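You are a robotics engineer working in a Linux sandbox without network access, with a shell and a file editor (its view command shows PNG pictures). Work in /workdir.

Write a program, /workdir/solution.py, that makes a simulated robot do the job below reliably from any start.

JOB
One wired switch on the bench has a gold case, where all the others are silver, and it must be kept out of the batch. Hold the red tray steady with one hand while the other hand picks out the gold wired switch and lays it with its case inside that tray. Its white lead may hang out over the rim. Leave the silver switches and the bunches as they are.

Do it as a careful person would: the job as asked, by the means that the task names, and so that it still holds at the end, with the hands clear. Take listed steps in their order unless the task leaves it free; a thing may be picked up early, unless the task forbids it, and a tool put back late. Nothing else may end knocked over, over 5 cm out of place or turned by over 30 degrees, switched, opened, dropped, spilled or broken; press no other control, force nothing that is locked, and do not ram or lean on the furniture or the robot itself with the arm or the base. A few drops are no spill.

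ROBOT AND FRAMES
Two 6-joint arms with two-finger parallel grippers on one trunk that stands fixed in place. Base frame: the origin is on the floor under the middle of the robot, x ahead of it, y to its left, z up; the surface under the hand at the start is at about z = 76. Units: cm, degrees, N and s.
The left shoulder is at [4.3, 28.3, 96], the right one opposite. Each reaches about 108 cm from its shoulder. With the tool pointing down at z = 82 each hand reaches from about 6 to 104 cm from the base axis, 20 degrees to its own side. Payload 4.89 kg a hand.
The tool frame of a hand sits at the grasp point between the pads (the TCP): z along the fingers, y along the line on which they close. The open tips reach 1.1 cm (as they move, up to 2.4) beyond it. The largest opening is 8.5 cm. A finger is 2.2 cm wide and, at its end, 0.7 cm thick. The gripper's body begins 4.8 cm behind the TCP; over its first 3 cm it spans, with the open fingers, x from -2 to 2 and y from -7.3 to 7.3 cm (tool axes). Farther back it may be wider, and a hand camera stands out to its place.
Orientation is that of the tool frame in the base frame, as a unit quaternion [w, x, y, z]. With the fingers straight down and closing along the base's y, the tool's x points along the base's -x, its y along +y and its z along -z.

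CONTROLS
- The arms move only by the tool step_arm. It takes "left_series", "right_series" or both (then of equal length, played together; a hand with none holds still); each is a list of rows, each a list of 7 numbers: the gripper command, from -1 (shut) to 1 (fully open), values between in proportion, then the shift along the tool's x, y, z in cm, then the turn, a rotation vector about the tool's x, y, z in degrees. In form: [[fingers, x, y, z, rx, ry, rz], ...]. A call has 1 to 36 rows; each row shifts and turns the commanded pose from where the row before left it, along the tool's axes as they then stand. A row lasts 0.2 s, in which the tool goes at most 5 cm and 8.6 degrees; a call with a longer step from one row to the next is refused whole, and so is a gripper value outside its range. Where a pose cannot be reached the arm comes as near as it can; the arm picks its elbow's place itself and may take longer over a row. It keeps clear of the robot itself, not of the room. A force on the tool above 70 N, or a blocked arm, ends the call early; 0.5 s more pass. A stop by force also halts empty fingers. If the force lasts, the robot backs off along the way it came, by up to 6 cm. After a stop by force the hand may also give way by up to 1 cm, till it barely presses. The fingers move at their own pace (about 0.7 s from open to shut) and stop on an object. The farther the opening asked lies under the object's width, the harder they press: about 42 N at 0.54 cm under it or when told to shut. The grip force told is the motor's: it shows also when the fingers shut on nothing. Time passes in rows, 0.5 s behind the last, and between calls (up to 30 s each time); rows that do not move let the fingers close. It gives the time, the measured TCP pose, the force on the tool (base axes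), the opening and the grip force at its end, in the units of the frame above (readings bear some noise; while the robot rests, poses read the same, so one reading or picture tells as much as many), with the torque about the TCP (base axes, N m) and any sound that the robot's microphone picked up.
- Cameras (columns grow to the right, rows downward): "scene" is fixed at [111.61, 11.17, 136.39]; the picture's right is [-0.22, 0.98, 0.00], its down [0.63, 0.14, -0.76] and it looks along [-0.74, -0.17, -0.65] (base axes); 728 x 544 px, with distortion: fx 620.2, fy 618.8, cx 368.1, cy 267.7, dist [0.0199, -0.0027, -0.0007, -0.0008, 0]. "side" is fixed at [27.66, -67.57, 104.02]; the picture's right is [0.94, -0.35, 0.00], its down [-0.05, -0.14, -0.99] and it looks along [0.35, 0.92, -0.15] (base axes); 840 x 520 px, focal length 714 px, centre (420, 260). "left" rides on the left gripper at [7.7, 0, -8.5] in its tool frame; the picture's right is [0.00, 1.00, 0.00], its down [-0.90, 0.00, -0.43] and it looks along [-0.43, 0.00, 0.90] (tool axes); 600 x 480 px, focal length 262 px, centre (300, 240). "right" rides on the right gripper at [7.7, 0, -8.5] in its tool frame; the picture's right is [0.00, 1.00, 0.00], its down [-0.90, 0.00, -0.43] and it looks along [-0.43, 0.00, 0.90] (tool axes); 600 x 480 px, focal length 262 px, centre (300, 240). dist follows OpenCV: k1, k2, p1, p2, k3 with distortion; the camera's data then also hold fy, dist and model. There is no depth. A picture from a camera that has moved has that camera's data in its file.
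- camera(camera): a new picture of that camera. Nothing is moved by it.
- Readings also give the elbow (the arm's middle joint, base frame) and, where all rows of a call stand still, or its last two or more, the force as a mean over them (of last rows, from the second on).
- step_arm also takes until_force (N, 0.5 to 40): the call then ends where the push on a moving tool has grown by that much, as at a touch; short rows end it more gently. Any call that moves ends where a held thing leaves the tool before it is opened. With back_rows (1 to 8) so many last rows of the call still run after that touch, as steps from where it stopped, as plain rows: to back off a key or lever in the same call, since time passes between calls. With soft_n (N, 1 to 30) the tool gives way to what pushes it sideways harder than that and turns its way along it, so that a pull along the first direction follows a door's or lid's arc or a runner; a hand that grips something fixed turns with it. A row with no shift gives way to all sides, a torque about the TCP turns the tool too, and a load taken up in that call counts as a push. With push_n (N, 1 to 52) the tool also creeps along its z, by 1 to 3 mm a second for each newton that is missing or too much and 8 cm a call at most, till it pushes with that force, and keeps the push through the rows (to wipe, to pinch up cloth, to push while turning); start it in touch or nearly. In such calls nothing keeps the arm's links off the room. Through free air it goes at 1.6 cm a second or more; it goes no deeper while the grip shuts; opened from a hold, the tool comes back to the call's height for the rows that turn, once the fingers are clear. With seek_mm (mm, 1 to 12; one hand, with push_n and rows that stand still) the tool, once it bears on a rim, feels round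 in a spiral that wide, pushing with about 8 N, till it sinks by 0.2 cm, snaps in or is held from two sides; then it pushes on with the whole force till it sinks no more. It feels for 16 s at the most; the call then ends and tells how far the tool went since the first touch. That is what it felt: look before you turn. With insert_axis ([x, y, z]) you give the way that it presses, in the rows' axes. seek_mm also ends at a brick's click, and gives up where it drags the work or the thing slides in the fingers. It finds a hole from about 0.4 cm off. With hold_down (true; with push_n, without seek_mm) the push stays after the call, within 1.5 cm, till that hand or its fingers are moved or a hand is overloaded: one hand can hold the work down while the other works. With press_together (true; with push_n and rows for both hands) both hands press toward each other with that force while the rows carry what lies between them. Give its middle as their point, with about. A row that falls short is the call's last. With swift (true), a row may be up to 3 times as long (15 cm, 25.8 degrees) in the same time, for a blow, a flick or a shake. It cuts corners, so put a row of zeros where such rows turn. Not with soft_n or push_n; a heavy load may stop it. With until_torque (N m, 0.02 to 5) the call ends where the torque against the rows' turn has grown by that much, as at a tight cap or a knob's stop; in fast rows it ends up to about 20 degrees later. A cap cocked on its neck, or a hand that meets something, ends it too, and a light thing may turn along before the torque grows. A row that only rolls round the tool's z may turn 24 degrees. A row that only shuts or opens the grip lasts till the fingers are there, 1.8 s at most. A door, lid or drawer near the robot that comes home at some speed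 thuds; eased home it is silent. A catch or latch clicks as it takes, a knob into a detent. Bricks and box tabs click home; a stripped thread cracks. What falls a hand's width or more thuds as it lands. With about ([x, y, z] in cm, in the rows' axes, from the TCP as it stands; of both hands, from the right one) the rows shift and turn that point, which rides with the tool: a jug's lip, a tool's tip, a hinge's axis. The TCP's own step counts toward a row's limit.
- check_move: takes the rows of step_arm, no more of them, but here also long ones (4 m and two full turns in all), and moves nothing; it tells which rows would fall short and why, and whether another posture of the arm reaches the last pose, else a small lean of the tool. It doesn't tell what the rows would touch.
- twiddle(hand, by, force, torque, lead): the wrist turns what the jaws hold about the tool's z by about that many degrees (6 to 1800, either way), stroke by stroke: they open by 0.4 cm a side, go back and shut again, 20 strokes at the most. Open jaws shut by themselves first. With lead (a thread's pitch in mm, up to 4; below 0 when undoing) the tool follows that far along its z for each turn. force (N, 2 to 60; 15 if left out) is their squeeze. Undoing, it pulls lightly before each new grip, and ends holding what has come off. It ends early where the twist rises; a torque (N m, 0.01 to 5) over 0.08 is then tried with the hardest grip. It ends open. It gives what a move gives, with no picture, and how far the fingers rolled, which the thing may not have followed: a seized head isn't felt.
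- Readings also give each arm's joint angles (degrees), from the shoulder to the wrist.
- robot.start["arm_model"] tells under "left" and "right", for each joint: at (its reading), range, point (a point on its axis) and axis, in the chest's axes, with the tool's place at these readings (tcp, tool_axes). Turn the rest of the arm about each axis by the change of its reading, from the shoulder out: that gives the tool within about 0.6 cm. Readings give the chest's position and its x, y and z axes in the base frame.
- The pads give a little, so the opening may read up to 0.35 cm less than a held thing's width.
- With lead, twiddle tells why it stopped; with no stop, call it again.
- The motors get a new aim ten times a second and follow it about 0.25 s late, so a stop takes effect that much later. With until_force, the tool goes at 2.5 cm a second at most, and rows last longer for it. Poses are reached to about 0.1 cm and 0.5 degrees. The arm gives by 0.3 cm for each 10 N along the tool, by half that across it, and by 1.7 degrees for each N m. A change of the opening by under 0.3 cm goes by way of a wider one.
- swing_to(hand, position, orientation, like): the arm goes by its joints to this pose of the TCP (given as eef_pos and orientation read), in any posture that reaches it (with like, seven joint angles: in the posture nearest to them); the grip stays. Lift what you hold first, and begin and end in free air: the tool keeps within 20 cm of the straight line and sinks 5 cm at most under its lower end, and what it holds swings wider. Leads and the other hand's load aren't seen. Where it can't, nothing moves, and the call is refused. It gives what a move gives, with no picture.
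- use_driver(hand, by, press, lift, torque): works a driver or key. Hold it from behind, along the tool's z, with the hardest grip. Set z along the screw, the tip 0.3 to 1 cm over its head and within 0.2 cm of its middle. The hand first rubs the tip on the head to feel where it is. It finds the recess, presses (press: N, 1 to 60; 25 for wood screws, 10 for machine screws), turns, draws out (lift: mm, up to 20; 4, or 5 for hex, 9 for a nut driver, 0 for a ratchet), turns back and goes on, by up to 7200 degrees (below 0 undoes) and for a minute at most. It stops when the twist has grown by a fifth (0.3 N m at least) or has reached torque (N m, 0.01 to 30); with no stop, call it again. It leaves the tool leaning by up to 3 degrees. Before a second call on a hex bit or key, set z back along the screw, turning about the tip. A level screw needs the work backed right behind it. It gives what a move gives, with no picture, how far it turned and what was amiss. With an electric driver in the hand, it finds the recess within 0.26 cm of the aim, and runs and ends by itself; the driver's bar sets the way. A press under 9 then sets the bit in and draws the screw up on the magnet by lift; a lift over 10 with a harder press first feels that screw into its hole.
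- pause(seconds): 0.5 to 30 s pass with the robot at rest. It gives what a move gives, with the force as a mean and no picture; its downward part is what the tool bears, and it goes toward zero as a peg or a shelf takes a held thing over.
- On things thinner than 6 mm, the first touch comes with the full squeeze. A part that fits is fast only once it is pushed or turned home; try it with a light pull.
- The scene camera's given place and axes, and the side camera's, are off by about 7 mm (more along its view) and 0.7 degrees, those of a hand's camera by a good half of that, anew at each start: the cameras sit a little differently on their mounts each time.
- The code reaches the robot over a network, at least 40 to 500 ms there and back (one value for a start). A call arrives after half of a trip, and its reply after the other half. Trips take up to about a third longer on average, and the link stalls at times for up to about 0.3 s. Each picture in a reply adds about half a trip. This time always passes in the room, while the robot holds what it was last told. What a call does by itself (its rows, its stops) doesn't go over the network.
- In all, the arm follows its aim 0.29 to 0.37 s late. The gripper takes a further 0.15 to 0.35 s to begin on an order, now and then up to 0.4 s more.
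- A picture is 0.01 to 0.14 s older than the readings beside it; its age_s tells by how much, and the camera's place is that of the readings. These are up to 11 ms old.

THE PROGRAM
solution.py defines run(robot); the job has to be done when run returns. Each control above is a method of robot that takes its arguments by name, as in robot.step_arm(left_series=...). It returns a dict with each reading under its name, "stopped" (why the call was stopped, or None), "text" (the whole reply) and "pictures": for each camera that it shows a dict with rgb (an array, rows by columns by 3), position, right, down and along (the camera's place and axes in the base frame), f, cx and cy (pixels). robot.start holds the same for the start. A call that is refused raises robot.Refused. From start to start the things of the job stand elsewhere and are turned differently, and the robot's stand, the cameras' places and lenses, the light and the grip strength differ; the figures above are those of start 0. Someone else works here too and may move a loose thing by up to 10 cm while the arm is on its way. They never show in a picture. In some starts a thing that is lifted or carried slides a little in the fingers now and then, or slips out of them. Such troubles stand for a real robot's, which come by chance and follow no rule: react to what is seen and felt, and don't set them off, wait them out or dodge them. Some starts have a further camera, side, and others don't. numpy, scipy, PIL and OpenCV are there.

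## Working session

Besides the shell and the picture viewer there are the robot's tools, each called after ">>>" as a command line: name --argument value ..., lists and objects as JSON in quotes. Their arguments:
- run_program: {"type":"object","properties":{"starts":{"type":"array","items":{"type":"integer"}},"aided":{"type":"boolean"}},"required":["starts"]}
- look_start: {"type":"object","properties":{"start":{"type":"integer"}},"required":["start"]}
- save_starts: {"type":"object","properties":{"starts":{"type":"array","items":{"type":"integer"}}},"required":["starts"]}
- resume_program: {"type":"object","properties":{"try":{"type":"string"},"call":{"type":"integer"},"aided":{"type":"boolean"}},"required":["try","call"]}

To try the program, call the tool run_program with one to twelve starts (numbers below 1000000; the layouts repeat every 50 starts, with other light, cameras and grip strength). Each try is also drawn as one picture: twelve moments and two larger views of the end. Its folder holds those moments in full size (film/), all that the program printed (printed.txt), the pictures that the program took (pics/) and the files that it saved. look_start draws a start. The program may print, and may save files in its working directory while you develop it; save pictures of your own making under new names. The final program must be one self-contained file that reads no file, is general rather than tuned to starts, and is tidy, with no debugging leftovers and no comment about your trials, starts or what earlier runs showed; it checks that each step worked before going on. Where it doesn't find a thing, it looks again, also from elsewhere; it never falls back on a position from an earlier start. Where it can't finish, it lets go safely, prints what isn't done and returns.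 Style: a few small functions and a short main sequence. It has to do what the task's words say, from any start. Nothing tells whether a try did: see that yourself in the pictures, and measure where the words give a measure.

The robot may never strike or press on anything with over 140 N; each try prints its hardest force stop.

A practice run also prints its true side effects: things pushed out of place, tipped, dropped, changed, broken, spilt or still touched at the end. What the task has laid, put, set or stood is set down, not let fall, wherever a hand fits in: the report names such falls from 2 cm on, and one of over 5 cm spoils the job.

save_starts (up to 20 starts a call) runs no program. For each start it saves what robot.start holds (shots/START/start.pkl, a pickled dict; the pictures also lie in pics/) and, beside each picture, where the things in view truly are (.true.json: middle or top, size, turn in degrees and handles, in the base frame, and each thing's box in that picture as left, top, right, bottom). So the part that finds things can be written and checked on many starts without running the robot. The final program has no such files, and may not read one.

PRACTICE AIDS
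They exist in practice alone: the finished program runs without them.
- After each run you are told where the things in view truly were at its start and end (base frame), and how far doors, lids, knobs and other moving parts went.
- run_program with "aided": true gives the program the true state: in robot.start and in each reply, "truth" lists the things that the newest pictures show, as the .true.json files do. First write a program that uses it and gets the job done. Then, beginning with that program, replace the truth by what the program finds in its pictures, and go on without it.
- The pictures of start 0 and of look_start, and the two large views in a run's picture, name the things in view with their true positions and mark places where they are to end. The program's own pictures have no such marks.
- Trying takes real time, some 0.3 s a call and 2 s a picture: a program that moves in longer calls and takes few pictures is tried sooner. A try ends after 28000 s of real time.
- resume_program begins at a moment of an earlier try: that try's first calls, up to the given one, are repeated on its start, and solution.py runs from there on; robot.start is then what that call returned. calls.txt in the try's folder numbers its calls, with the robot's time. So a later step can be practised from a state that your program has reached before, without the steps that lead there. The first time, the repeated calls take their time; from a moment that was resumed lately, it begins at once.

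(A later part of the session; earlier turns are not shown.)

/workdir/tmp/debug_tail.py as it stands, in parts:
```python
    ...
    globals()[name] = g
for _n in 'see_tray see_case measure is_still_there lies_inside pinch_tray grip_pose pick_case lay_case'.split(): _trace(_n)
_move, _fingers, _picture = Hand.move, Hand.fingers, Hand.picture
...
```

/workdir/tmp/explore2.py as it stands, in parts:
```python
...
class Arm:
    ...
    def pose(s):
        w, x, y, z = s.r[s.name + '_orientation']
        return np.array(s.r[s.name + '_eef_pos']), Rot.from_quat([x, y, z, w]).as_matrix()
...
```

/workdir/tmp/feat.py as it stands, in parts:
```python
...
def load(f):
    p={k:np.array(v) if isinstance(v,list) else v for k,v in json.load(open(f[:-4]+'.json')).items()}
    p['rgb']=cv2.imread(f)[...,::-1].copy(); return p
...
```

```bash
cd /workdir && cp main.py tmp/main_v1.py && cat > main.py <<'E'
"""The left hand holds the red tray while the right hand lays the gold wired switch in it.

Units are cm and degrees. Places on the bench are complex numbers, x + iy in the base frame.
"""
from collections import namedtuple

import cv2
import numpy as np
from scipy.spatial.transform import Rotation

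BENCH, RIM, CASE_TOP = 76.0, 80.0, 76.8     # heights
TRAY_LENGTH, TRAY_WIDTH = 15.0, 12.0
TIP = 2.3                   # reach of the nearly shut fingertips beyond the TCP
OPENING = 3.6               # of the fingers, before and after a grip
TRAVEL = 97.0               # height of the TCP that clears everything on the bench
CARRY = RIM + TIP + 0.6     # height of the TCP that just takes the case over the rim
REACH = 86.0                # of an upright hand, from the axis of the arm's first joint
YAWS = range(-135, 176, 5)  # that the picking hand's wrist allows
PIXELS = 14                 # per cm, in a top view
# A hand as balls, [x, y, z, radius] in its tool frame: fingers, knuckles, body, wrist, camera.
HAND_SHAPE = np.array([[0, -1.5, 0.5, 1.8], [0, 1.5, 0.5, 1.8], [0, -4.4, -5.2, 2.3], [0, 4.4, -5.2, 2.3],
                       [0, 0, -4.5, 3.2], [0, 0, -9.5, 4.6], [-4.3, 0, -10.2, 3.0], [0, 0, -16, 4.8],
                       [0, 0, -23, 6.5], [8.3, 0, -9.9, 2.2], [5.2, 0, -11.5, 1.5]])

# yaw 0 has the hand's camera toward the robot; lean is a vector, in degrees, toward which the wrist tips.
Pose = namedtuple('Pose', 'at z yaw lean', defaults=[0.0, 0j])
Patch = namedtuple('Patch', 'at yaw length width fill mottle')


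class Unfinished(Exception):
    """A step of the job could not be done."""


def heading(degrees):
    return np.exp(1j * np.radians(degrees))


def wrap(degrees, period=360):
    return (degrees + period / 2) % period - period / 2


# ---------------------------------------------------------------- seeing

def top_view(picture, near, z, reach):
    """The picture as seen on the level plane at height z; columns run along x, rows along y."""
    steps = np.arange(2 * reach * PIXELS) / PIXELS - reach
    x, y = np.meshgrid(near.real + steps, near.imag + steps)
    rays = np.dstack([x, y, np.full_like(x, z)]) - picture['position']
    depth = np.maximum(rays @ picture['along'], 1e-3)
    columns = picture['cx'] - 0.5 + picture['f'] * (rays @ picture['right']) / depth
    rows = picture['cy'] - 0.5 + picture['f'] * (rays @ picture['down']) / depth
    return cv2.remap(picture['rgb'], columns.astype('f4'), rows.astype('f4'), cv2.INTER_LINEAR)


def tints(rgb):
    """How red and how yellow each pixel is, whatever its brightness."""
    level = np.log(cv2.GaussianBlur(rgb.astype('f4'), (0, 0), 0.8) + 12)
    return level[..., 0] - level[..., 1], level[..., 1] - level[..., 2]


def morph(mask, operation, size):
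    return cv2.morphologyEx(mask, operation, cv2.getStructuringElement(cv2.MORPH_ELLIPSE, (size, size)))


def patches(picture, is_colour, near, z, reach):
    """The rectangles round all patches of a colour on a level plane, bridging a white lead that crosses one."""
    red, yellow = tints(picture['rgb'])
    grey = (abs(red) < 0.15) & (abs(yellow) < 0.25)
    cast = np.median(red[grey]), np.median(yellow[grey])
    view = top_view(picture, near, z, reach)
    red, yellow = tints(view)
    coloured = morph(is_colour(red - cast[0], yellow - cast[1]).astype('u1'), cv2.MORPH_OPEN, 3)
    mask = coloured | morph(coloured, cv2.MORPH_CLOSE, 19) & (view.min(axis=2) > 110)
    mask = morph(morph(mask, cv2.MORPH_CLOSE, 7), cv2.MORPH_OPEN, 7)
    found = []
    for outline in cv2.findContours(mask, cv2.RETR_EXTERNAL, cv2.CHAIN_APPROX_SIMPLE)[0]:
        middle, (a, b), angle = cv2.minAreaRect(outline)
        core = cv2.fillPoly(np.zeros_like(mask), [cv2.boxPoints((middle, (0.6 * a, 0.6 * b), angle)).astype('i4')], 1)
        dark, light = np.percentile(view[..., 1][core > 0], [20, 80]) + 12
        found.append(Patch(near + complex(*middle) / PIXELS - reach * (1 + 1j), angle + 90 * (b > a),
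                           (max(a, b) + 1) / PIXELS, (min(a, b) + 1) / PIXELS,
                           cv2.contourArea(outline) / max(a * b, 1), light / dark - 1))
    return found


def see_tray(picture, near, reach=20):
    """The tray's rim, or None. Its yaw is that of its short side, pointing away from the robot."""
    reds = patches(picture, lambda red, yellow: (red > 0.4) & (yellow < 0.3), near, RIM, reach)
    trays = [p._replace(yaw=wrap(p.yaw - 90, 180)) for p in reds if 7 < p.width and p.length < 25]
    return max(trays, key=lambda p: p.length * p.width * p.fill, default=None)


def gold_patches(picture, near, reach):
    return patches(picture, lambda red, yellow: (yellow > 0.19) & (red > 0.03), near, CASE_TOP, reach)


def see_case(picture, near, reach=12):
    """The gold case, or None. The brass terminals of silver switches are smaller than its face, and mottled."""
    cases = [p for p in gold_patches(picture, near, reach) if p.length < 3.8 and p.width < 3.2
             and (p.length > 2.2 and p.width > 1.75 and p.fill > 0.75
                  or p.length > 1.8 and p.width > 0.7 and p.fill > 0.78 and p.mottle < 0.3)]
    return max(cases, key=lambda p: p.length * p.width * p.fill / (1 + p.mottle), default=None)


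def off_tray(at, tray):
    """The way from the nearest point of the tray to a place; 0 for a place within the rim."""
    local = (at - tray.at) / heading(tray.yaw)
    nearest = complex(np.clip(local.real, -TRAY_WIDTH / 2, TRAY_WIDTH / 2),
                      np.clip(local.imag, -TRAY_LENGTH / 2, TRAY_LENGTH / 2))
    return (local - nearest) * heading(tray.yaw)


# ---------------------------------------------------------------- moving

def frame(pose):
    """Position and orientation of the tool at a pose."""
    lean = Rotation.from_rotvec([-pose.lean.imag, pose.lean.real, 0], degrees=True)
    return (np.array([pose.at.real, pose.at.imag, pose.z]),
            lean * Rotation.from_euler('yz', [180, pose.yaw], degrees=True))


def clearance(pose, other):
    """The gap between two hands at these poses."""
    a, b = (position + turn.apply(HAND_SHAPE[:, :3]) for position, turn in (frame(pose), frame(other)))
    return (np.linalg.norm(a[:, None] - b, axis=2) - HAND_SHAPE[:, 3] - HAND_SHAPE[:, 3:]).min()


class Hand:
    def __init__(self, robot, side):
        self.robot, self.side, self.other = robot, side, None
        self.reading = robot.start
        self.opening = OPENING
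        self.pose = self.measured(0.0)

    @property
    def width(self):
        return self.reading[self.side + '_grip_width']

    @property
    def holds_case(self):
        return self.opening == 0 and self.width > 0.5

    def measured(self, yaw_near):
        x, y, z = self.reading[self.side + '_eef_pos']
        turn = Rotation.from_quat(np.roll(self.reading[self.side + '_orientation'], -1))
        wrist = complex(*turn.apply([0, 0, -1])[:2])
        leaning = Pose(complex(x, y), z, 0.0, np.degrees(np.arcsin(abs(wrist))) * np.exp(1j * np.angle(wrist)))
        yaw = (turn.inv() * frame(leaning)[1]).as_rotvec(degrees=True)[2]
        return leaning._replace(yaw=yaw_near + wrap(yaw - yaw_near))

    def lean_to_reach(self, at):
        """The lean toward the shoulder that brings a far place within reach."""
        way = complex(*self.robot.start['arm_model'][self.side]['point'][0][:2]) - at
        return way / abs(way) * np.clip(3 * (abs(way) - REACH), 0, 35)

    def picture(self, camera=None):
        camera = camera or self.side
        return self.robot.camera(camera=camera)['pictures'][camera]

    def step(self, rows, **options):
        rows = [[self.opening / 4.25 - 1, *map(float, row)] for row in rows]
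        self.reading = self.robot.step_arm(**{self.side + '_series': rows}, **options)
        return not self.reading['stopped']

    def fingers(self, opening):
        self.opening = opening
        self.step([np.zeros(6)])
        return self.width

    def move(self, goal, pace=3.0, **options):
        """Go straight to a pose, at most pace cm a row. False if the hand was stopped or did not get there."""
        start = self.measured(self.pose.yaw)
        way = Pose(*(b - a for a, b in zip(start, goal)))
        count = int(max(np.hypot(abs(way.at), way.z) / pace, (abs(way.yaw) + abs(way.lean)) / 8)) + 1
        path = [Pose(*(a + d * i / count for a, d in zip(start, way))) for i in range(count + 1)]
        gaps = [clearance(pose, self.other.pose) for pose in path]
        if min(gaps) < min(gaps[0] - 0.1, 0.3) and 'until_force' not in options:
            return False
        frames = [frame(pose) for pose in path]
        rows = [[*r0.inv().apply(p1 - p0), *(r0.inv() * r1).as_rotvec(degrees=True)]
                for (p0, r0), (p1, r1) in zip(frames, frames[1:])]
        for first in range(0, count, 36):
            finished = self.step(rows[first:first + 36], **options)
            aim = path[min(first + 36, count)]
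            self.pose = self.measured(aim.yaw)
            if not finished or np.hypot(abs(self.pose.at - aim.at), self.pose.z - aim.z) > 0.8:
                return False
        self.pose = goal
        return True

    def hover(self, at, z, yaw=0.0):
        return self.move(Pose(at, z, yaw, self.lean_to_reach(at)))

    def to_height(self, z, **options):
        return self.move(self.pose._replace(z=z), **options)

    def touch_down(self):
        """Sink gently toward the bench until the hand meets something."""
        if self.pose.z < BENCH + TIP + 1.2 or self.to_height(BENCH + TIP + 1.2, pace=0.5, until_force=3):
            self.to_height(BENCH + TIP - 1, pace=0.25, until_force=3)


# ---------------------------------------------------------------- finding

def look_down(hand, see, at, z, yaw, ahead):
    """Bring the TCP so far ahead of a thing and return the thing as the hand's camera sees it, or None."""
    for _ in range(4):
        thing = hand.hover(at + ahead * heading(yaw), z, yaw) and see(hand.picture(), at)
        if not thing or abs(thing.at - at) < 2:
            return thing or None
        at = thing.at


def measure(hand, see, at, z, yaws):
    """Locate a thing from two headings of the hand, which cancels the mounting error of its camera."""
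    for ahead in 6, 0:
        views = {}
        for yaw in yaws:
            thing = look_down(hand, see, at, z, yaw, ahead)
            if not thing:
                continue
            for earlier_yaw, earlier in views.items():
                skew, turn = wrap(earlier.yaw - thing.yaw, 180), heading(yaw - earlier_yaw)
                if abs(thing.at - earlier.at) < 2 and abs(skew) < 15:
                    return thing._replace(at=(earlier.at * turn - thing.at) / (turn - 1), yaw=thing.yaw + skew / 2)
            at, views[yaw] = thing.at, thing


def sightings(hand, see, spots):
    """Rough places of a thing: from the fixed camera first, then from the hand's camera over each spot."""
    thing = see(hand.picture('scene'), spots[0], 35)
    if thing:
        yield thing.at
    for spot in spots:
        thing = hand.hover(spot + 4, TRAVEL + 2) and see(hand.picture(), spot, 30)
        if thing:
            yield thing.at


def find_case(picker, tray):
    """The gold case outside the tray, or None."""
    for at in sightings(picker, see_case, [tray.at + step for step in (10, 18, 10 + 12j, 10 - 12j, -2 - 8j)]):
        case = measure(picker, see_case, at, TRAVEL - 5, (-45, -135, 45))
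        if case and off_tray(case.at, tray):
            return case


def lies_inside(picker, tray):
    """Whether the case is seen within the tray's rim from above."""
    for yaw in -45, -135, 45:
        if picker.hover(tray.at + 6 * heading(yaw), TRAVEL, yaw):
            picture = picker.picture()
            rim = see_tray(picture, tray.at) or tray
            if any(p.length > 1.3 and not off_tray(p.at, rim) for p in gold_patches(picture, tray.at, 12)):
                return True
    return False


# ---------------------------------------------------------------- the steps of the job

def let_go(hand):
    """Set down the case if it is held, open the fingers and lift the hand away."""
    if hand.holds_case:
        hand.touch_down()
    hand.fingers(OPENING)
    if hand.pose.z < TRAVEL:
        hand.to_height(max(hand.pose.z, RIM + 7), pace=1.5)
        hand.to_height(TRAVEL)


def withdraw(hand):
    let_go(hand)
    hand.hover(60 + (32j if hand.side == 'left' else -32j), TRAVEL + 5)


def pinch_tray(holder, tray):
    """Pinch the tray's near wall, leaning away to the left to leave room for the other hand."""
    ahead = heading(tray.yaw)
    grip = Pose(tray.at + (0.15 - TRAY_WIDTH / 2 + 3.7j) * ahead, RIM - 0.2, tray.yaw + 90, 50j * ahead)
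    now = holder.move(grip._replace(z=RIM + 7)) and see_tray(holder.picture(), tray.at)
    return (now and abs(now.at - tray.at) < 1.6 and holder.move(grip, pace=0.5, until_force=4)
            and 0.12 < holder.fingers(0) < 0.5)


def hold_tray(holder):
    for _ in range(3):
        for at in sightings(holder, see_tray, [60, 60 + 20j, 60 - 10j, 72]):
            tray = measure(holder, see_tray, at, TRAVEL, (0, 90, -90))
            whole = tray and abs(tray.length - TRAY_LENGTH) < 1.5 and abs(tray.width - TRAY_WIDTH) < 1.5
            if whole and pinch_tray(holder, tray):
                return tray
            let_go(holder)
    raise Unfinished('the red tray was not found or could not be gripped')


def free_yaw(pose, yaws, holder):
    """The first of these yaws at which the hand can sink to a pose without coming near the other hand."""
    for yaw in yaws:
        if all(clearance(pose._replace(z=z, yaw=yaw), holder.pose) > 0.9 for z in np.arange(pose.z, TRAVEL)):
            return yaw
    raise Unfinished('the two hands are in each other\'s way')


def grip_pose(picker, case, tray):
    """Where the hand takes the case: by its two ends if it can, which leaves the lead free, and clear of the tray."""
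    away = off_tray(case.at, tray)
    gap, away = abs(away), away / abs(away)
    ends, sides = case.yaw, case.yaw + 90
    for axis in (ends, sides) if case.width > 1.6 else (sides, ends):
        closing = heading(axis) / away
        overlap = abs(closing.real) * (OPENING / 2 + 1.5) + abs(closing.imag) * 1.4 + 0.2 - gap
        shift = np.clip(overlap, 0, 0.3)
        lean = away * np.degrees(np.arctan2(max(overlap - shift, 0), RIM - BENCH)) + picker.lean_to_reach(case.at)
        if abs((lean / heading(axis)).real) < 12:
            break
    grip = Pose(case.at + away * shift + TIP * lean * np.pi / 180, BENCH + TIP, 0.0, lean)
    yaw = wrap(axis - 45, 180) - 45     # the camera stands out low, so it goes to the side away from the bunches
    return grip._replace(yaw=free_yaw(grip, [y for y in (yaw, yaw + 180) if y <= YAWS[-1]], picker.other))


def pick_case(picker, case, tray):
    """Grip the case, if it is still where it was, and lift it to just above the rim."""
    grip = grip_pose(picker, case, tray)
    if not (picker.move(grip._replace(z=picker.pose.z)) and picker.to_height(CARRY, until_force=4)
            and any(p.length > 1.5 and abs(p.at - case.at) < 1.4 for p in gold_patches(picker.picture(), case.at, 6))):
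        return False
    picker.touch_down()
    if picker.pose.z > grip.z + 0.8:
        return False
    picker.to_height(picker.pose.z + 0.2)
    picker.fingers(0)
    return picker.holds_case and picker.to_height(CARRY, pace=1) and picker.holds_case


def carry_case(picker, tray):
    """Take the case over the tray from its far side, turned as little as can be, as the lead springs back."""
    ahead = heading(tray.yaw)
    place = Pose(tray.at + (0.8 - 2.2j) * ahead, BENCH + TIP)
    yaw = free_yaw(place, sorted(YAWS, key=lambda yaw: abs(yaw - picker.pose.yaw)), picker.other)
    for at in place.at + 9 * ahead, place.at:
        if not (picker.move(Pose(at, CARRY, yaw), pace=1.5, until_force=10) and picker.holds_case):
            return


def put_case_in_tray(picker, tray):
    for _ in range(6):
        case = find_case(picker, tray)
        if not case:
            return
        picked = pick_case(picker, case, tray)
        if picked:
            carry_case(picker, tray)
        let_go(picker)
        if picked and lies_inside(picker, tray):
            return


def run(robot):
    holder, picker = Hand(robot, 'left'), Hand(robot, 'right')
    holder.other, picker.other = picker, holder
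    try:
        for _ in range(3):
            withdraw(picker)
            tray = hold_tray(holder)
            put_case_in_tray(picker, tray)
            withdraw(holder)
            if lies_inside(picker, tray):
                print('The gold switch lies with its case in the red tray.')
                break
        else:
            raise Unfinished('the gold switch is not seen to lie in the red tray')
    except (Unfinished, robot.Refused) as reason:
        print('Not done:', reason)
        let_go(picker)
        withdraw(holder)
    withdraw(picker)
E
sed -i "s/'see_tray see_case measure is_still_there lies_inside pinch_tray grip_pose pick_case lay_case'/'see_tray see_case measure lies_inside pinch_tray grip_pose pick_case carry_case'/" tmp/debug_tail.py
cat > tmp/evalall.py <<'E'
import sys; sys.path.insert(0,'.'); sys.path.insert(0,'tmp')
import pickle,json,numpy as np,glob,cv2,re
import main as M
from feat import load
from multiprocessing import Pool
def job(a):
    s,name,pic=a
    if isinstance(pic,str): pic=load(pic)
    T=json.load(open(f'shots/{s%50}/pics/000_scene.true.json'))['things']; g=complex(*T[0]['centre'][:2]); t=complex(*T[1]['centre'][:2])
    out=[]
    P=M.gold_patches(pic,t+10,35); real=M.gold_patches
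    for p in P:
        M.gold_patches=lambda *a:[p]
        ok=M.see_case(pic,0); M.gold_patches=real
        if ok: out.append((name,p,abs(p.at-g)<(4.5 if 'scene' in name else 2) or abs(p.at-t)<6,M.top_view(pic,p.at,M.CASE_TOP,3)))
    return out
if __name__=='__main__':
    J=[]
    for s in range(30):
        d=pickle.load(open(f'shots/{s}/start.pkl','rb'))
        J+=[(s,f'{s} {c}',d['pictures'][c]) for c in ('scene','right')]
    for pat in sys.argv[1:]:
        for f in sorted(glob.glob(f'runs/{pat}/pics/*_right.png')+glob.glob(f'runs/{pat}/pics/*_scene.png')):
            if '/000_' in f: continue
            s=int(re.search(r'start(\d+)',f).group(1))
            if s%50<30: J.append((s,f[5:].replace('start','').replace('/pics/',' ')[:-4],f))
    R=sum(Pool(4).map(job,J),[])
    print(len(J),'pictures; true',sum(r[2] for r in R),'false',sum(not r[2] for r in R))
    print('scene true',sum(r[2] for r in R if re.match(r'\d+ scene',r[0])))
    ims=[]
    for n,p,ok,im in R:
        if ok: continue
        im=cv2.resize(im,(168,168)); cv2.putText(im,n,(0,12),0,.4,(0,255,255)); cv2.putText(im,f'{p.length:.1f}x{p.width:.1f} f{p.fill:.2f} m{p.mottle:.2f}',(0,160),0,.4,(0,255,255)); ims.append(im)
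    ims=ims[:48]
    if ims:
        while len(ims)%8: ims.append(ims[0]*0)
        cv2.imwrite('tmp/a.png',np.vstack([np.hstack(ims[i:i+8]) for i in range(0,len(ims),8)])[...,::-1])
E
nproc; time python3 tmp/evalall.py '006*'
```

```text
2
114 pictures; true 96 false 2
scene true 30
real	0m23.368s
user	0m35.634s
sys	0m5.067s
```

View /workdir/tmp/a.png

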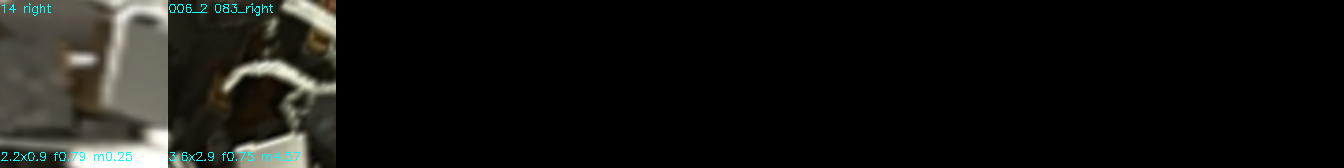

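```bash
cd /workdir && cat main.py tmp/debug_tail.py > solution.py && python3 -c "import solution" && rm -f log.txt
```

```text
(no output)
```

>>> run_program --starts '[1,2,5,9,15,19,21,23]' --aided true

```text
start 1: the program ran to its end; ended at 75 s after 41 calls; force stops 0; side effects: none; picture: runs/008_start1/film.png
truly, at the start (base frame, cm): wired switch middle [76.6, 4.1, 76.4], turned 36.0 degrees; parts tray middle [56.2, -1.0, 78.0], turned -90.0 degrees; red parts tray top [56.2, -1.0, 76.3], turned -90.0 degrees; wired switch middle [62.8, -20.4, 87.0], turned -100.0 degrees; wired switch middle [63.1, -21.3, 86.2], turned -76.0 degrees; wired switch middle [64.6, -25.6, 85.8], turned -72.0 degrees; wired switch middle [68.6, -20.2, 85.7], turned -75.0 degrees; wired switch middle [65.6, -18.1, 82.6], turned -93.0 degrees; wired switch middle [70.1, -23.5, 85.8], turned -91.0 degrees; wired switch middle [70.6, -18.9, 84.9], turned -109.0 degrees; wired switch middle [64.7, -17.5, 81.6], turned -105.0 degrees; wired switch middle [71.5, -17.4, 84.3], turned -88.0 degrees; wired switch middle [67.9, -12.9, 81.9], turned -106.0 degrees; wired switch middle [73.0, -13.0, 84.9], turned -87.0 degrees; wired switch middle [68.0, -13.0, 81.1], turned -112.0 degrees; wired switch middle [74.4, -13.6, 84.3], turned -117.0 degrees
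truly, at the end (base frame, cm): wired switch middle [55.8, -2.6, 77.7], turned 159.0 degrees; parts tray middle [56.3, -0.9, 78.0], turned -90.0 degrees; red parts tray top [56.3, -0.9, 76.3], turned -90.0 degrees; wired switch middle [64.6, -25.6, 85.8], turned -72.0 degrees; wired switch middle [61.4, -35.1, 84.3], turned -47.0 degrees; wired switch middle [62.8, -20.4, 87.0], turned -100.0 degrees; wired switch middle [63.1, -21.3, 86.2], turned -76.0 degrees; wired switch middle [70.1, -23.5, 85.8], turned -91.0 degrees; wired switch middle [62.7, -30.0, 80.5], turned -159.0 degrees; wired switch middle [68.6, -20.2, 85.7], turned -75.0 degrees; wired switch middle [70.6, -18.9, 84.9], turned -109.0 degrees; switch bunch middle [76.3, -29.1, 82.1], turned -90.0 degrees; wired switch middle [65.6, -18.1, 82.6], turned -93.0 degrees; wired switch middle [61.0, -23.7, 78.9], turned -81.0 degrees; switch lead middle [75.4, -24.1, 84.1]; white sleeve bunch middle [77.5, -34.2, 82.2], turned -87.0 degrees
The gold switch lies with its case in the red tray.

start 2: the program ran to its end; ended at 79 s after 41 calls; force stops 0; side effects: none; picture: runs/008_start2/film.png
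truly, at the start (base frame, cm): wired switch middle [64.6, 8.5, 76.4], turned 101.0 degrees; parts tray middle [56.3, 4.0, 78.0], turned -90.0 degrees; red parts tray top [56.3, 4.0, 76.3], turned -90.0 degrees; wired switch middle [64.6, -20.6, 85.8], turned -72.0 degrees; wired switch middle [62.8, -15.4, 87.0], turned -100.0 degrees; wired switch middle [63.1, -16.3, 86.2], turned -76.0 degrees; wired switch middle [61.4, -30.1, 84.3], turned -47.0 degrees; wired switch middle [70.1, -18.5, 85.8], turned -91.0 degrees; wired switch middle [68.6, -15.2, 85.7], turned -75.0 degrees; wired switch middle [62.7, -25.0, 80.5], turned -159.0 degrees; wired switch middle [65.6, -13.1, 82.6], turned -93.0 degrees; wired switch middle [70.6, -13.9, 84.9], turned -109.0 degrees; wired switch middle [61.0, -18.7, 78.9], turned -81.0 degrees; wired switch middle [64.7, -12.5, 81.6], turned -105.0 degrees; wired switch middle [71.5, -12.4, 84.3], turned -88.0 degrees; switch lead middle [75.4, -19.1, 84.1]
truly, at the end (base frame, cm): wired switch middle [57.4, 2.3, 76.8], turned 116.0 degrees; parts tray middle [56.3, 4.0, 78.0], turned -90.0 degrees; red parts tray top [56.3, 4.0, 76.3], turned -90.0 degrees; wired switch middle [61.4, -30.1, 84.2], turned -46.0 degrees; wired switch middle [64.6, -20.7, 85.8], turned -72.0 degrees; wired switch middle [63.2, -16.3, 86.2], turned -75.0 degrees; wired switch middle [62.8, -15.4, 87.0], turned -101.0 degrees; wired switch middle [62.7, -25.0, 80.5], turned -159.0 degrees; wired switch middle [70.1, -18.5, 85.8], turned -90.0 degrees; white sleeve bunch middle [77.5, -29.2, 82.2], turned -88.0 degrees; wired switch middle [68.6, -15.2, 85.6], turned -75.0 degrees; switch bunch middle [76.4, -24.1, 82.1], turned -90.0 degrees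; wired switch middle [58.8, 23.8, 77.2], turned -153.0 degrees; wired switch middle [52.4, 29.3, 76.9], turned -103.0 degrees; steel case middle [56.7, -26.9, 76.4], turned -110.0 degrees; wired switch middle [61.1, -18.7, 78.9], turned -81.0 degrees
The gold switch lies with its case in the red tray.

start 5: the program ran to its end; ended at 72 s after 41 calls; force stops 0; side effects: none; picture: runs/008_start5/film.png
truly, at the start (base frame, cm): wired switch middle [77.4, 5.5, 76.4], turned 12.0 degrees; parts tray middle [61.2, -1.0, 78.0], turned -90.0 degrees; red parts tray top [61.2, -1.0, 76.3], turned -90.0 degrees; wired switch middle [67.8, -20.4, 87.0], turned -100.0 degrees; wired switch middle [68.1, -21.3, 86.2], turned -76.0 degrees; wired switch middle [69.6, -25.6, 85.8], turned -72.0 degrees; wired switch middle [73.6, -20.2, 85.7], turned -75.0 degrees; wired switch middle [57.4, 24.3, 76.9], turned -103.0 degrees; wired switch middle [57.9, 14.5, 77.2], turned -148.0 degrees; wired switch middle [58.0, 17.7, 76.4], turned -89.0 degrees; wired switch middle [70.6, -18.1, 82.6], turned -93.0 degrees; wired switch middle [75.1, -23.5, 85.8], turned -91.0 degrees; wired switch middle [69.7, -17.5, 81.6], turned -105.0 degrees; wired switch middle [61.2, 14.9, 76.9], turned -65.0 degrees; wired switch middle [75.6, -18.9, 84.9], turned -109.0 degrees; wired switch middle [63.8, 18.8, 77.2], turned -153.0 degrees
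truly, at the end (base frame, cm): wired switch middle [62.3, -3.4, 77.1], turned 4.0 degrees; parts tray middle [61.3, -1.0, 78.0], turned -90.0 degrees; red parts tray top [61.3, -1.0, 76.3], turned -90.0 degrees; wired switch middle [66.4, -35.1, 84.3], turned -47.0 degrees; wired switch middle [69.6, -25.6, 85.8], turned -72.0 degrees; wired switch middle [67.8, -20.4, 87.0], turned -100.0 degrees; wired switch middle [68.1, -21.3, 86.2], turned -76.0 degrees; wired switch middle [67.7, -30.0, 80.5], turned -159.0 degrees; wired switch middle [75.1, -23.5, 85.8], turned -91.0 degrees; wired switch middle [73.6, -20.2, 85.7], turned -75.0 degrees; wired switch middle [66.0, -23.7, 78.9], turned -81.0 degrees; steel case middle [61.7, -31.9, 76.4], turned -110.0 degrees; wired switch middle [70.6, -18.1, 82.6], turned -93.0 degrees; wired switch middle [57.4, 24.3, 76.9], turned -103.0 degrees; wired switch middle [75.6, -18.9, 84.9], turned -109.0 degrees; wired switch middle [69.7, -17.5, 81.6], turned -105.0 degrees
The gold switch lies with its case in the red tray.

start 9: the program ran to its end; ended at 93 s after 41 calls; force stops 0; side effects: switch was pushed out of place; tray fail was pushed out of place; picture: runs/008_start9/film.png
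truly, at the start (base frame, cm): wired switch middle [76.7, 9.6, 76.4], turned -53.0 degrees; parts tray middle [56.3, 4.0, 78.0], turned -90.0 degrees; red parts tray top [56.3, 4.0, 76.3], turned -90.0 degrees; wired switch middle [62.8, -15.4, 87.0], turned -100.0 degrees; wired switch middle [63.1, -16.3, 86.2], turned -76.0 degrees; wired switch middle [64.6, -20.6, 85.8], turned -72.0 degrees; wired switch middle [68.6, -15.2, 85.7], turned -75.0 degrees; clear sleeve middle [69.1, 43.2, 76.1]; clear sleeve middle [69.4, 41.5, 76.1]; wired switch middle [65.6, -13.1, 82.6], turned -93.0 degrees; clear sleeve middle [70.5, 38.5, 76.1]; wired switch middle [64.7, -12.5, 81.6], turned -105.0 degrees; wired switch middle [70.1, -18.5, 85.8], turned -91.0 degrees; clear sleeve middle [67.1, 51.8, 76.1]; clear sleeve middle [69.6, 50.5, 76.1]; wired switch middle [70.6, -13.9, 84.9], turned -109.0 degrees
truly, at the end (base frame, cm): wired switch middle [66.8, 18.2, 78.5], turned -151.0 degrees; parts tray middle [69.7, 18.0, 78.4], turned 86.0 degrees; red parts tray top [69.7, 18.1, 76.7], turned 86.0 degrees; wired switch middle [62.2, -29.9, 83.8], turned -59.0 degrees; wired switch middle [65.3, -20.9, 85.7], turned -67.0 degrees; wired switch middle [63.2, -15.7, 87.0], turned -98.0 degrees; wired switch middle [63.7, -16.4, 86.2], turned -77.0 degrees; wired switch middle [62.7, -25.1, 80.5], turned -158.0 degrees; wired switch middle [70.7, -17.5, 85.7], turned -93.0 degrees; white sleeve bunch middle [77.7, -29.6, 82.1], turned -91.0 degrees; wired switch middle [68.7, -14.9, 85.4], turned -81.0 degrees; switch bunch middle [76.7, -24.5, 82.0], turned -92.0 degrees; wired switch middle [59.0, 23.9, 77.2], turned -163.0 degrees; wired switch middle [52.2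, 29.7, 76.9], turned -109.0 degrees; steel case middle [56.7, -26.9, 76.4], turned -110.0 degrees; wired switch middle [61.4, -18.8, 78.9], turned -82.0 degrees
The gold switch lies with its case in the red tray.

start 15: the program ran to its end; ended at 85 s after 43 calls; force stops 0; side effects: none; picture: runs/008_start15/film.png
truly, at the start (base frame, cm): wired switch middle [76.8, 0.6, 76.4], turned 63.0 degrees; parts tray middle [56.2, -1.0, 78.0], turned -90.0 degrees; red parts tray top [56.2, -1.0, 76.3], turned -90.0 degrees; wired switch middle [64.6, -25.6, 85.8], turned -72.0 degrees; wired switch middle [61.4, -35.1, 84.3], turned -47.0 degrees; wired switch middle [62.8, -20.4, 87.0], turned -100.0 degrees; wired switch middle [63.1, -21.3, 86.2], turned -76.0 degrees; wired switch middle [70.1, -23.5, 85.8], turned -91.0 degrees; wired switch middle [68.6, -20.2, 85.7], turned -75.0 degrees; wired switch middle [62.7, -30.0, 80.5], turned -159.0 degrees; white sleeve bunch middle [77.5, -34.2, 82.2], turned -87.0 degrees; switch bunch middle [76.3, -29.1, 82.1], turned -90.0 degrees; switch lead middle [75.4, -24.1, 84.1]; wired switch middle [70.6, -18.9, 84.9], turned -109.0 degrees; clear sleeve middle [70.5, 33.5, 76.1]; switch lead middle [76.4, -22.8, 84.5]
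truly, at the end (base frame, cm): wired switch middle [57.3, -3.1, 76.8], turned 79.0 degrees; parts tray middle [56.2, -1.0, 78.0], turned -90.0 degrees; red parts tray top [56.2, -1.0, 76.3], turned -90.0 degrees; wired switch middle [64.6, -25.7, 85.8], turned -72.0 degrees; wired switch middle [61.4, -35.1, 84.2], turned -47.0 degrees; wired switch middle [62.8, -20.4, 87.0], turned -100.0 degrees; wired switch middle [63.2, -21.2, 86.2], turned -76.0 degrees; wired switch middle [70.1, -23.5, 85.8], turned -91.0 degrees; wired switch middle [62.7, -30.0, 80.5], turned -159.0 degrees; wired switch middle [68.6, -20.2, 85.7], turned -75.0 degrees; wired switch middle [70.6, -18.9, 84.9], turned -109.0 degrees; wired switch middle [65.6, -18.1, 82.6], turned -93.0 degrees; switch bunch middle [76.4, -29.1, 82.1], turned -90.0 degrees; wired switch middle [61.0, -23.7, 78.9], turned -81.0 degrees; white sleeve bunch middle [77.5, -34.2, 82.2], turned -87.0 degrees; switch lead middle [75.4, -24.1, 84.1]
The gold switch lies with its case in the red tray.

start 19: the program ran to its end; ended at 72 s after 39 calls; force stops 0; side effects: none; picture: runs/008_start19/film.png
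truly, at the start (base frame, cm): wired switch middle [59.9, 7.5, 76.4], turned 180.0 degrees; parts tray middle [51.2, -1.0, 78.0], turned -90.0 degrees; red parts tray top [51.2, -1.0, 76.3], turned -90.0 degrees; wired switch middle [57.8, -20.4, 87.0], turned -100.0 degrees; wired switch middle [58.1, -21.2, 86.2], turned -76.0 degrees; wired switch middle [63.6, -20.2, 85.7], turned -75.0 degrees; wired switch middle [65.6, -18.9, 84.9], turned -109.0 degrees; wired switch middle [65.1, -23.5, 85.8], turned -91.0 degrees; wired switch middle [59.6, -25.6, 85.8], turned -72.0 degrees; wired switch middle [66.5, -17.4, 84.3], turned -88.0 degrees; wired switch middle [68.0, -13.0, 84.9], turned -87.0 degrees; wired switch middle [60.6, -18.1, 82.6], turned -93.0 degrees; wired switch middle [69.4, -13.6, 84.3], turned -117.0 degrees; wired switch middle [59.7, -17.5, 81.6], turned -105.0 degrees; wired switch middle [62.9, -12.9, 81.9], turned -106.0 degrees; wired switch middle [74.3, -11.8, 86.6], turned -88.0 degrees
truly, at the end (base frame, cm): wired switch middle [59.6, 7.5, 76.4], turned -179.0 degrees; parts tray middle [51.3, -0.9, 78.0], turned -90.0 degrees; red parts tray top [51.3, -0.9, 76.3], turned -90.0 degrees; wired switch middle [59.6, -25.6, 85.8], turned -72.0 degrees; wired switch middle [56.4, -35.1, 84.3], turned -47.0 degrees; wired switch middle [65.1, -23.5, 85.8], turned -91.0 degrees; wired switch middle [57.8, -20.4, 87.0], turned -100.0 degrees; wired switch middle [58.2, -21.2, 86.2], turned -76.0 degrees; wired switch middle [63.6, -20.2, 85.7], turned -75.0 degrees; wired switch middle [57.7, -30.0, 80.5], turned -159.0 degrees; switch bunch middle [71.3, -29.1, 82.1], turned -90.0 degrees; white sleeve bunch middle [72.5,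 -34.2, 82.2], turned -87.0 degrees; switch lead middle [70.4, -24.1, 84.1]; wired switch middle [65.6, -18.9, 84.9], turned -109.0 degrees; switch lead middle [71.4, -22.8, 84.5]; switch lead middle [73.8, -24.6, 84.3]
Not done: the two hands are in each other's way

start 21: the program ran to its end; ended at 84 s after 45 calls; force stops 0; side effects: none; picture: runs/008_start21/film.png
truly, at the start (base frame, cm): wired switch middle [60.9, 6.0, 76.4], turned -41.0 degrees; parts tray middle [51.3, 4.0, 78.0], turned -90.0 degrees; red parts tray top [51.3, 4.0, 76.3], turned -90.0 degrees; wired switch middle [59.6, -20.6, 85.8], turned -72.0 degrees; wired switch middle [57.8, -15.4, 87.0], turned -100.0 degrees; wired switch middle [58.1, -16.2, 86.2], turned -76.0 degrees; wired switch middle [65.1, -18.5, 85.8], turned -91.0 degrees; wired switch middle [63.6, -15.2, 85.7], turned -75.0 degrees; wired switch middle [65.6, -13.9, 84.9], turned -109.0 degrees; wired switch middle [56.4, -30.1, 84.3], turned -47.0 degrees; switch lead middle [70.4, -19.1, 84.1]; wired switch middle [66.5, -12.4, 84.3], turned -88.0 degrees; switch lead middle [71.4, -17.8, 84.5]; wired switch middle [60.6, -13.1, 82.6], turned -93.0 degrees; wired switch middle [57.7, -25.0, 80.5], turned -159.0 degrees; switch bunch middle [71.3, -24.1, 82.1], turned -90.0 degrees
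truly, at the end (base frame, cm): wired switch middle [52.0, 1.7, 76.8], turned -40.0 degrees; parts tray middle [51.5, 4.0, 78.0], turned -90.0 degrees; red parts tray top [51.5, 4.0, 76.3], turned -90.0 degrees; wired switch middle [56.4, -30.1, 84.3], turned -47.0 degrees; wired switch middle [59.6, -20.7, 85.8], turned -72.0 degrees; wired switch middle [65.1, -18.5, 85.8], turned -90.0 degrees; white sleeve bunch middle [72.5, -29.2, 82.2], turned -88.0 degrees; wired switch middle [58.2, -16.3, 86.2], turned -75.0 degrees; wired switch middle [57.8, -15.4, 87.0], turned -101.0 degrees; switch bunch middle [71.4, -24.1, 82.1], turned -90.0 degrees; wired switch middle [57.7, -25.0, 80.5], turned -159.0 degrees; wired switch middle [63.6, -15.2, 85.6], turned -75.0 degrees; switch lead middle [70.4, -19.1, 84.1]; switch lead middle [71.4, -17.8, 84.5]; switch bunch middle [72.3, -32.0, 78.9], turned -90.0 degrees; wired switch middle [65.6, -13.9, 84.9], turned -109.0 degrees
The gold switch lies with its case in the red tray.

start 23: the program ran to its end; ended at 91 s after 43 calls; force stops 0; side effects: none; picture: runs/008_start23/film.png
truly, at the start (base frame, cm): wired switch middle [70.9, 4.9, 76.4], turned 24.0 degrees; parts tray middle [56.2, -1.0, 78.0], turned -90.0 degrees; red parts tray top [56.2, -1.0, 76.3], turned -90.0 degrees; wired switch middle [64.6, -25.6, 85.8], turned -72.0 degrees; wired switch middle [70.1, -23.5, 85.8], turned -91.0 degrees; wired switch middle [61.4, -35.1, 84.3], turned -47.0 degrees; white sleeve bunch middle [77.5, -34.2, 82.2], turned -87.0 degrees; switch bunch middle [76.3, -29.1, 82.1], turned -90.0 degrees; switch lead middle [75.4, -24.1, 84.1]; wired switch middle [63.1, -21.3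, 86.2], turned -76.0 degrees; wired switch middle [68.6, -20.2, 85.7], turned -75.0 degrees; wired switch middle [62.8, -20.4, 87.0], turned -100.0 degrees; switch lead middle [76.4, -22.8, 84.5]; switch lead middle [78.8, -24.6, 84.3]; wired switch middle [70.6, -18.9, 84.9], turned -109.0 degrees; switch lead middle [80.7, -22.6, 85.0]
truly, at the end (base frame, cm): wired switch middle [57.1, -3.5, 77.1], turned 4.0 degrees; parts tray middle [56.3, -1.0, 78.0], turned -91.0 degrees; red parts tray top [56.3, -1.0, 76.3], turned -91.0 degrees; wired switch middle [64.6, -25.6, 85.8], turned -72.0 degrees; wired switch middle [61.4, -35.1, 84.3], turned -47.0 degrees; wired switch middle [62.8, -20.4, 87.0], turned -100.0 degrees; wired switch middle [63.1, -21.3, 86.2], turned -76.0 degrees; wired switch middle [70.1, -23.5, 85.8], turned -91.0 degrees; wired switch middle [62.7, -30.0, 80.5], turned -159.0 degrees; wired switch middle [68.6, -20.2, 85.7], turned -75.0 degrees; wired switch middle [70.6, -18.9, 84.9], turned -109.0 degrees; wired switch middle [61.0, -23.7, 78.9], turned -81.0 degrees; wired switch middle [65.6, -18.1, 82.6], turned -93.0 degrees; switch bunch middle [76.3, -29.1, 82.1], turned -90.0 degrees; switch lead middle [75.4, -24.1, 84.1]; white sleeve bunch middle [77.5, -34.2, 82.2], turned -87.0 degrees
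The gold switch lies with its case in the red tray.
```

```bash
cd /workdir && cat runs/008_start9/log.txt; echo; tail -n +12 runs/008_start19/log.txt; ls runs/008_start9/film
```

```text
   fingers right 3.6 -> 3.63 
   r t3.9 (60.00,-32.00,102.00 yaw0 lean0) True e(-0.11,0.09,-0.13,0.0) w3.63 F0 j-4 
  see_tray P(57.26,2.73 yaw0 16.14x14.03 f0.89 m0.57) 
   l t8.5 (63.26,2.73,97.00 yaw0 lean0) True e(-0.02,-0.20,-0.22,0.0) w3.61 F1 j24 
  see_tray P(56.33,4.09 yaw0 14.79x11.93 f0.97 m1.15) 
   l t12.4 (56.33,10.09,97.00 yaw90 lean0) True e(0.09,0.21,0.21,-0.2) w3.61 F1 j109 
  see_tray P(56.48,4.16 yaw0 14.93x11.93 f0.97 m1.18) 
* measure P(56.37,4.19 yaw0 14.93x11.93 f0.97 m1.18) ERR parts tray 0.07,0.19 yaw 0 tilt 0
   l t15.4 (50.52,7.89,87.00 yaw90 lean50) True e(-0.10,0.11,-0.08,-0.1) w3.61 F1 j94 
  see_tray P(56.33,3.91 yaw0 14.79x12.00 f0.72 m1.33) 
   l t19.9 (50.52,7.89,79.80 yaw90 lean50) True e(-0.01,-0.05,0.09,0.4) w3.61 F1 j95 
   fingers left 0 -> 0.3 
* pinch_tray True 
  see_case P(76.21,8.53 yaw125 2.73x2.03 f0.89 m0.03) 
   r t26.9 (80.45,4.29,92.00 yaw-45 lean5) True e(0.15,-0.10,0.15,-0.2) w3.63 F0 j68 
  see_case P(76.79,9.50 yaw127 2.49x2.04 f0.89 m0.04) 
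   r t30.8 (72.54,5.25,92.00 yaw-135 lean0) True e(-0.13,-0.07,-0.13,0.0) w3.63 F1 j161 
  see_case P(76.52,9.66 yaw126 2.59x2.01 f0.88 m0.19) 
* measure P(76.73,9.71 yaw126 2.59x2.01 f0.88 m0.19) ERR wired switch 0.03,0.11 yaw -1 tilt 0
* grip_pose (76.58,9.59,78.30 yaw36 lean5) 
   r t36.7 (76.58,9.59,92.00 yaw36 lean5) True e(-0.01,-0.00,-0.11,-0.1) w3.63 F1 j-9 
   r t41.3 (76.58,9.59,82.90 yaw36 lean5) True e(0.00,0.07,-0.14,-0.1) w3.63 F1 j-9 
   r t44.1 (76.58,9.59,79.50 yaw36 lean5) True e(0.13,-0.09,0.20,-0.1) w3.63 F0 j-9 
   r t46.6 (76.58,9.59,77.30 yaw36 lean5) False e(-0.02,0.04,1.09,-0.1) w3.63 F0 j-9 stopped in row 8 (right hand): touch
   r t48.0 (76.56,9.63,78.59 yaw36 lean5) True e(0.00,0.00,-0.14,0.0) w3.63 F1 j-9 
   fingers right 0 -> 2.42 
   r t51.5 (76.56,9.63,82.90 yaw36 lean5) True e(-0.02,0.03,-0.07,0.0) w2.42 F2 j-9 
* pick_case True 
   r t57.5 (66.17,1.99,82.90 yaw35 lean0) True e(0.04,-0.10,-0.03,0.2) w2.42 F1 j-10 
   r t62.2 (57.17,1.99,82.90 yaw35 lean0) True e(-0.09,-0.05,0.10,0.2) w2.42 F0 j-6 
* carry_case None 
   r t64.7 (57.17,1.99,79.50 yaw35 lean0) True e(0.05,0.04,0.02,-0.2) w2.42 F1 j-6 
   r t66.5 (57.17,1.99,77.30 yaw35 lean0) False e(0.02,0.04,1.61,-0.1) w2.42 F2 j-6 stopped in row 4 (right hand): touch
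   fingers right 3.6 -> 3.6 
   r t70.4 (57.19,2.03,87.00 yaw35 lean0) True e(-0.13,-0.03,0.08,0.0) w3.6 F0 j-6 
   r t72.2 (57.19,2.03,97.00 yaw35 lean0) True e(0.15,0.03,-0.25,0.0) w3.6 F0 j-6 
   r t75.4 (60.61,-0.05,97.00 yaw-45 lean0) True e(-0.04,0.04,0.14,0.1) w3.6 F1 j71 
  see_tray P(56.51,4.03 yaw1 14.92x11.94 f0.88 m1.45) 
* lies_inside True 
   fingers left 3.6 -> 3.6 
   l t79.9 (50.52,7.89,87.00 yaw90 lean50) True e(0.08,-0.07,0.08,0.0) w3.6 F0 j94 
   l t81.7 (50.52,7.89,97.00 yaw90 lean50) True e(-0.08,0.01,0.07,0.1) w3.6 F1 j94 
   l t86.3 (60.00,32.00,102.00 yaw0 lean0) True e(-0.01,-0.01,-0.27,-0.2) w3.6 F1 j-4 
   r t87.4 (60.61,-0.05,97.00 yaw-45 lean0) True e(0.02,-0.00,-0.02,0.1) w3.6 F1 j71 
  see_tray P(58.49,8.22 yaw68 15.13x12.19 f0.96 m1.07) 
* lies_inside True 
   fingers right 3.6 -> 3.6 
   r t92.4 (60.00,-32.00,102.00 yaw0 lean0) True e(-0.17,-0.06,0.37,0.0) w3.6 F1 j-4 

   fingers left 0 -> 0.34 
* pinch_tray True 
  see_case P(59.41,8.03 yaw0 2.71x2.36 f0.87 m0.01) 
   r t23.8 (63.66,3.79,92.00 yaw-45 lean0) True e(0.21,0.07,-0.23,0.2) w3.64 F2 j73 
  see_case P(60.06,7.64 yaw180 2.50x2.29 f0.92 m0.04) 
   r t27.4 (55.81,3.39,92.00 yaw-135 lean0) True e(-0.01,-0.10,0.25,-0.2) w3.64 F1 j166 
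  see_case P(60.02,7.46 yaw180 2.57x1.86 f0.97 m0.10) 
* measure P(59.95,7.56 yaw180 2.57x1.86 f0.97 m0.10) ERR wired switch 0.05,0.06 yaw 0 tilt 0
* grip_pose (60.63,7.77,78.30 yaw-90 lean10) 
   r t30.2 (60.63,7.77,92.00 yaw-90 lean10) True e(0.04,0.06,-0.25,0.0) w3.64 F1 j121 
   r t34.6 (60.63,7.77,82.90 yaw-90 lean10) True e(-0.17,0.03,0.10,-0.1) w3.64 F1 j121 
   r t37.4 (60.63,7.77,79.50 yaw-90 lean10) True e(0.21,0.11,0.12,-0.2) w3.64 F1 j121 
   r t39.4 (60.63,7.77,77.30 yaw-90 lean10) False e(0.21,-0.04,1.39,-0.2) w3.64 F1 j121 stopped in row 6 (right hand): touch
   r t40.4 (60.84,7.73,78.89 yaw-90 lean10) True e(0.00,0.00,0.04,0.2) w3.64 F1 j121 
   fingers right 0 -> 0.02 
* pick_case False 
   fingers right 3.6 -> 3.62 
   r t46.3 (60.84,7.73,87.00 yaw-90 lean10) True e(0.09,-0.01,-0.34,-0.5) w3.62 F1 j121 
   r t48.0 (60.84,7.73,97.00 yaw-90 lean10) True e(-0.25,-0.10,0.01,0.0) w3.62 F1 j121 
  see_case P(59.09,8.10 yaw180 2.79x2.36 f0.87 m0.02) 
   r t51.0 (63.34,3.86,92.00 yaw-45 lean0) True e(0.14,0.15,0.14,0.2) w3.62 F1 j73 
  see_case P(59.77,7.67 yaw180 2.57x2.36 f0.90 m0.04) 
   r t54.8 (55.53,3.43,92.00 yaw-135 lean0) True e(-0.11,-0.04,-0.08,0.1) w3.62 F1 j166 
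  see_case P(59.74,7.46 yaw180 2.57x1.93 f0.94 m0.11) 
* measure P(59.65,7.58 yaw180 2.57x1.93 f0.94 m0.11) ERR wired switch 0.05,0.08 yaw -1 tilt 0
   fingers right 3.6 -> 3.62 
   r t57.3 (55.53,3.43,92.00 yaw-135 lean0) True e(0.10,0.08,-0.05,-0.3) w3.62 F0 j166 
   r t58.6 (55.53,3.43,97.00 yaw-135 lean0) True e(-0.10,0.03,-0.04,0.1) w3.62 F1 j166 
   fingers left 3.6 -> 3.6 
   l t62.1 (45.51,2.91,87.00 yaw90 lean50) True e(-0.05,0.03,0.08,0.0) w3.6 F1 j106 
   l t62.1 (45.51,2.91,97.00 yaw90 lean50) False e(-0.05,0.03,-9.92,0.0) w3.6 F1 j106 NOT RUN
   l t66.6 (60.00,32.00,102.00 yaw0 lean0) True e(0.11,0.12,-0.03,0.1) w3.6 F0 j-4 
   fingers right 3.6 -> 3.62 
   r t72.0 (60.00,-32.00,102.00 yaw0 lean0) True e(0.01,-0.08,0.08,-0.3) w3.62 F1 j-4 
00_0s.png
01_4s.png
02_20s.png
03_22s.png
04_31s.png
05_44s.png
06_50s.png
07_65s.png
08_71s.png
09_76s.png
10_88s.png
11_93s.png
```

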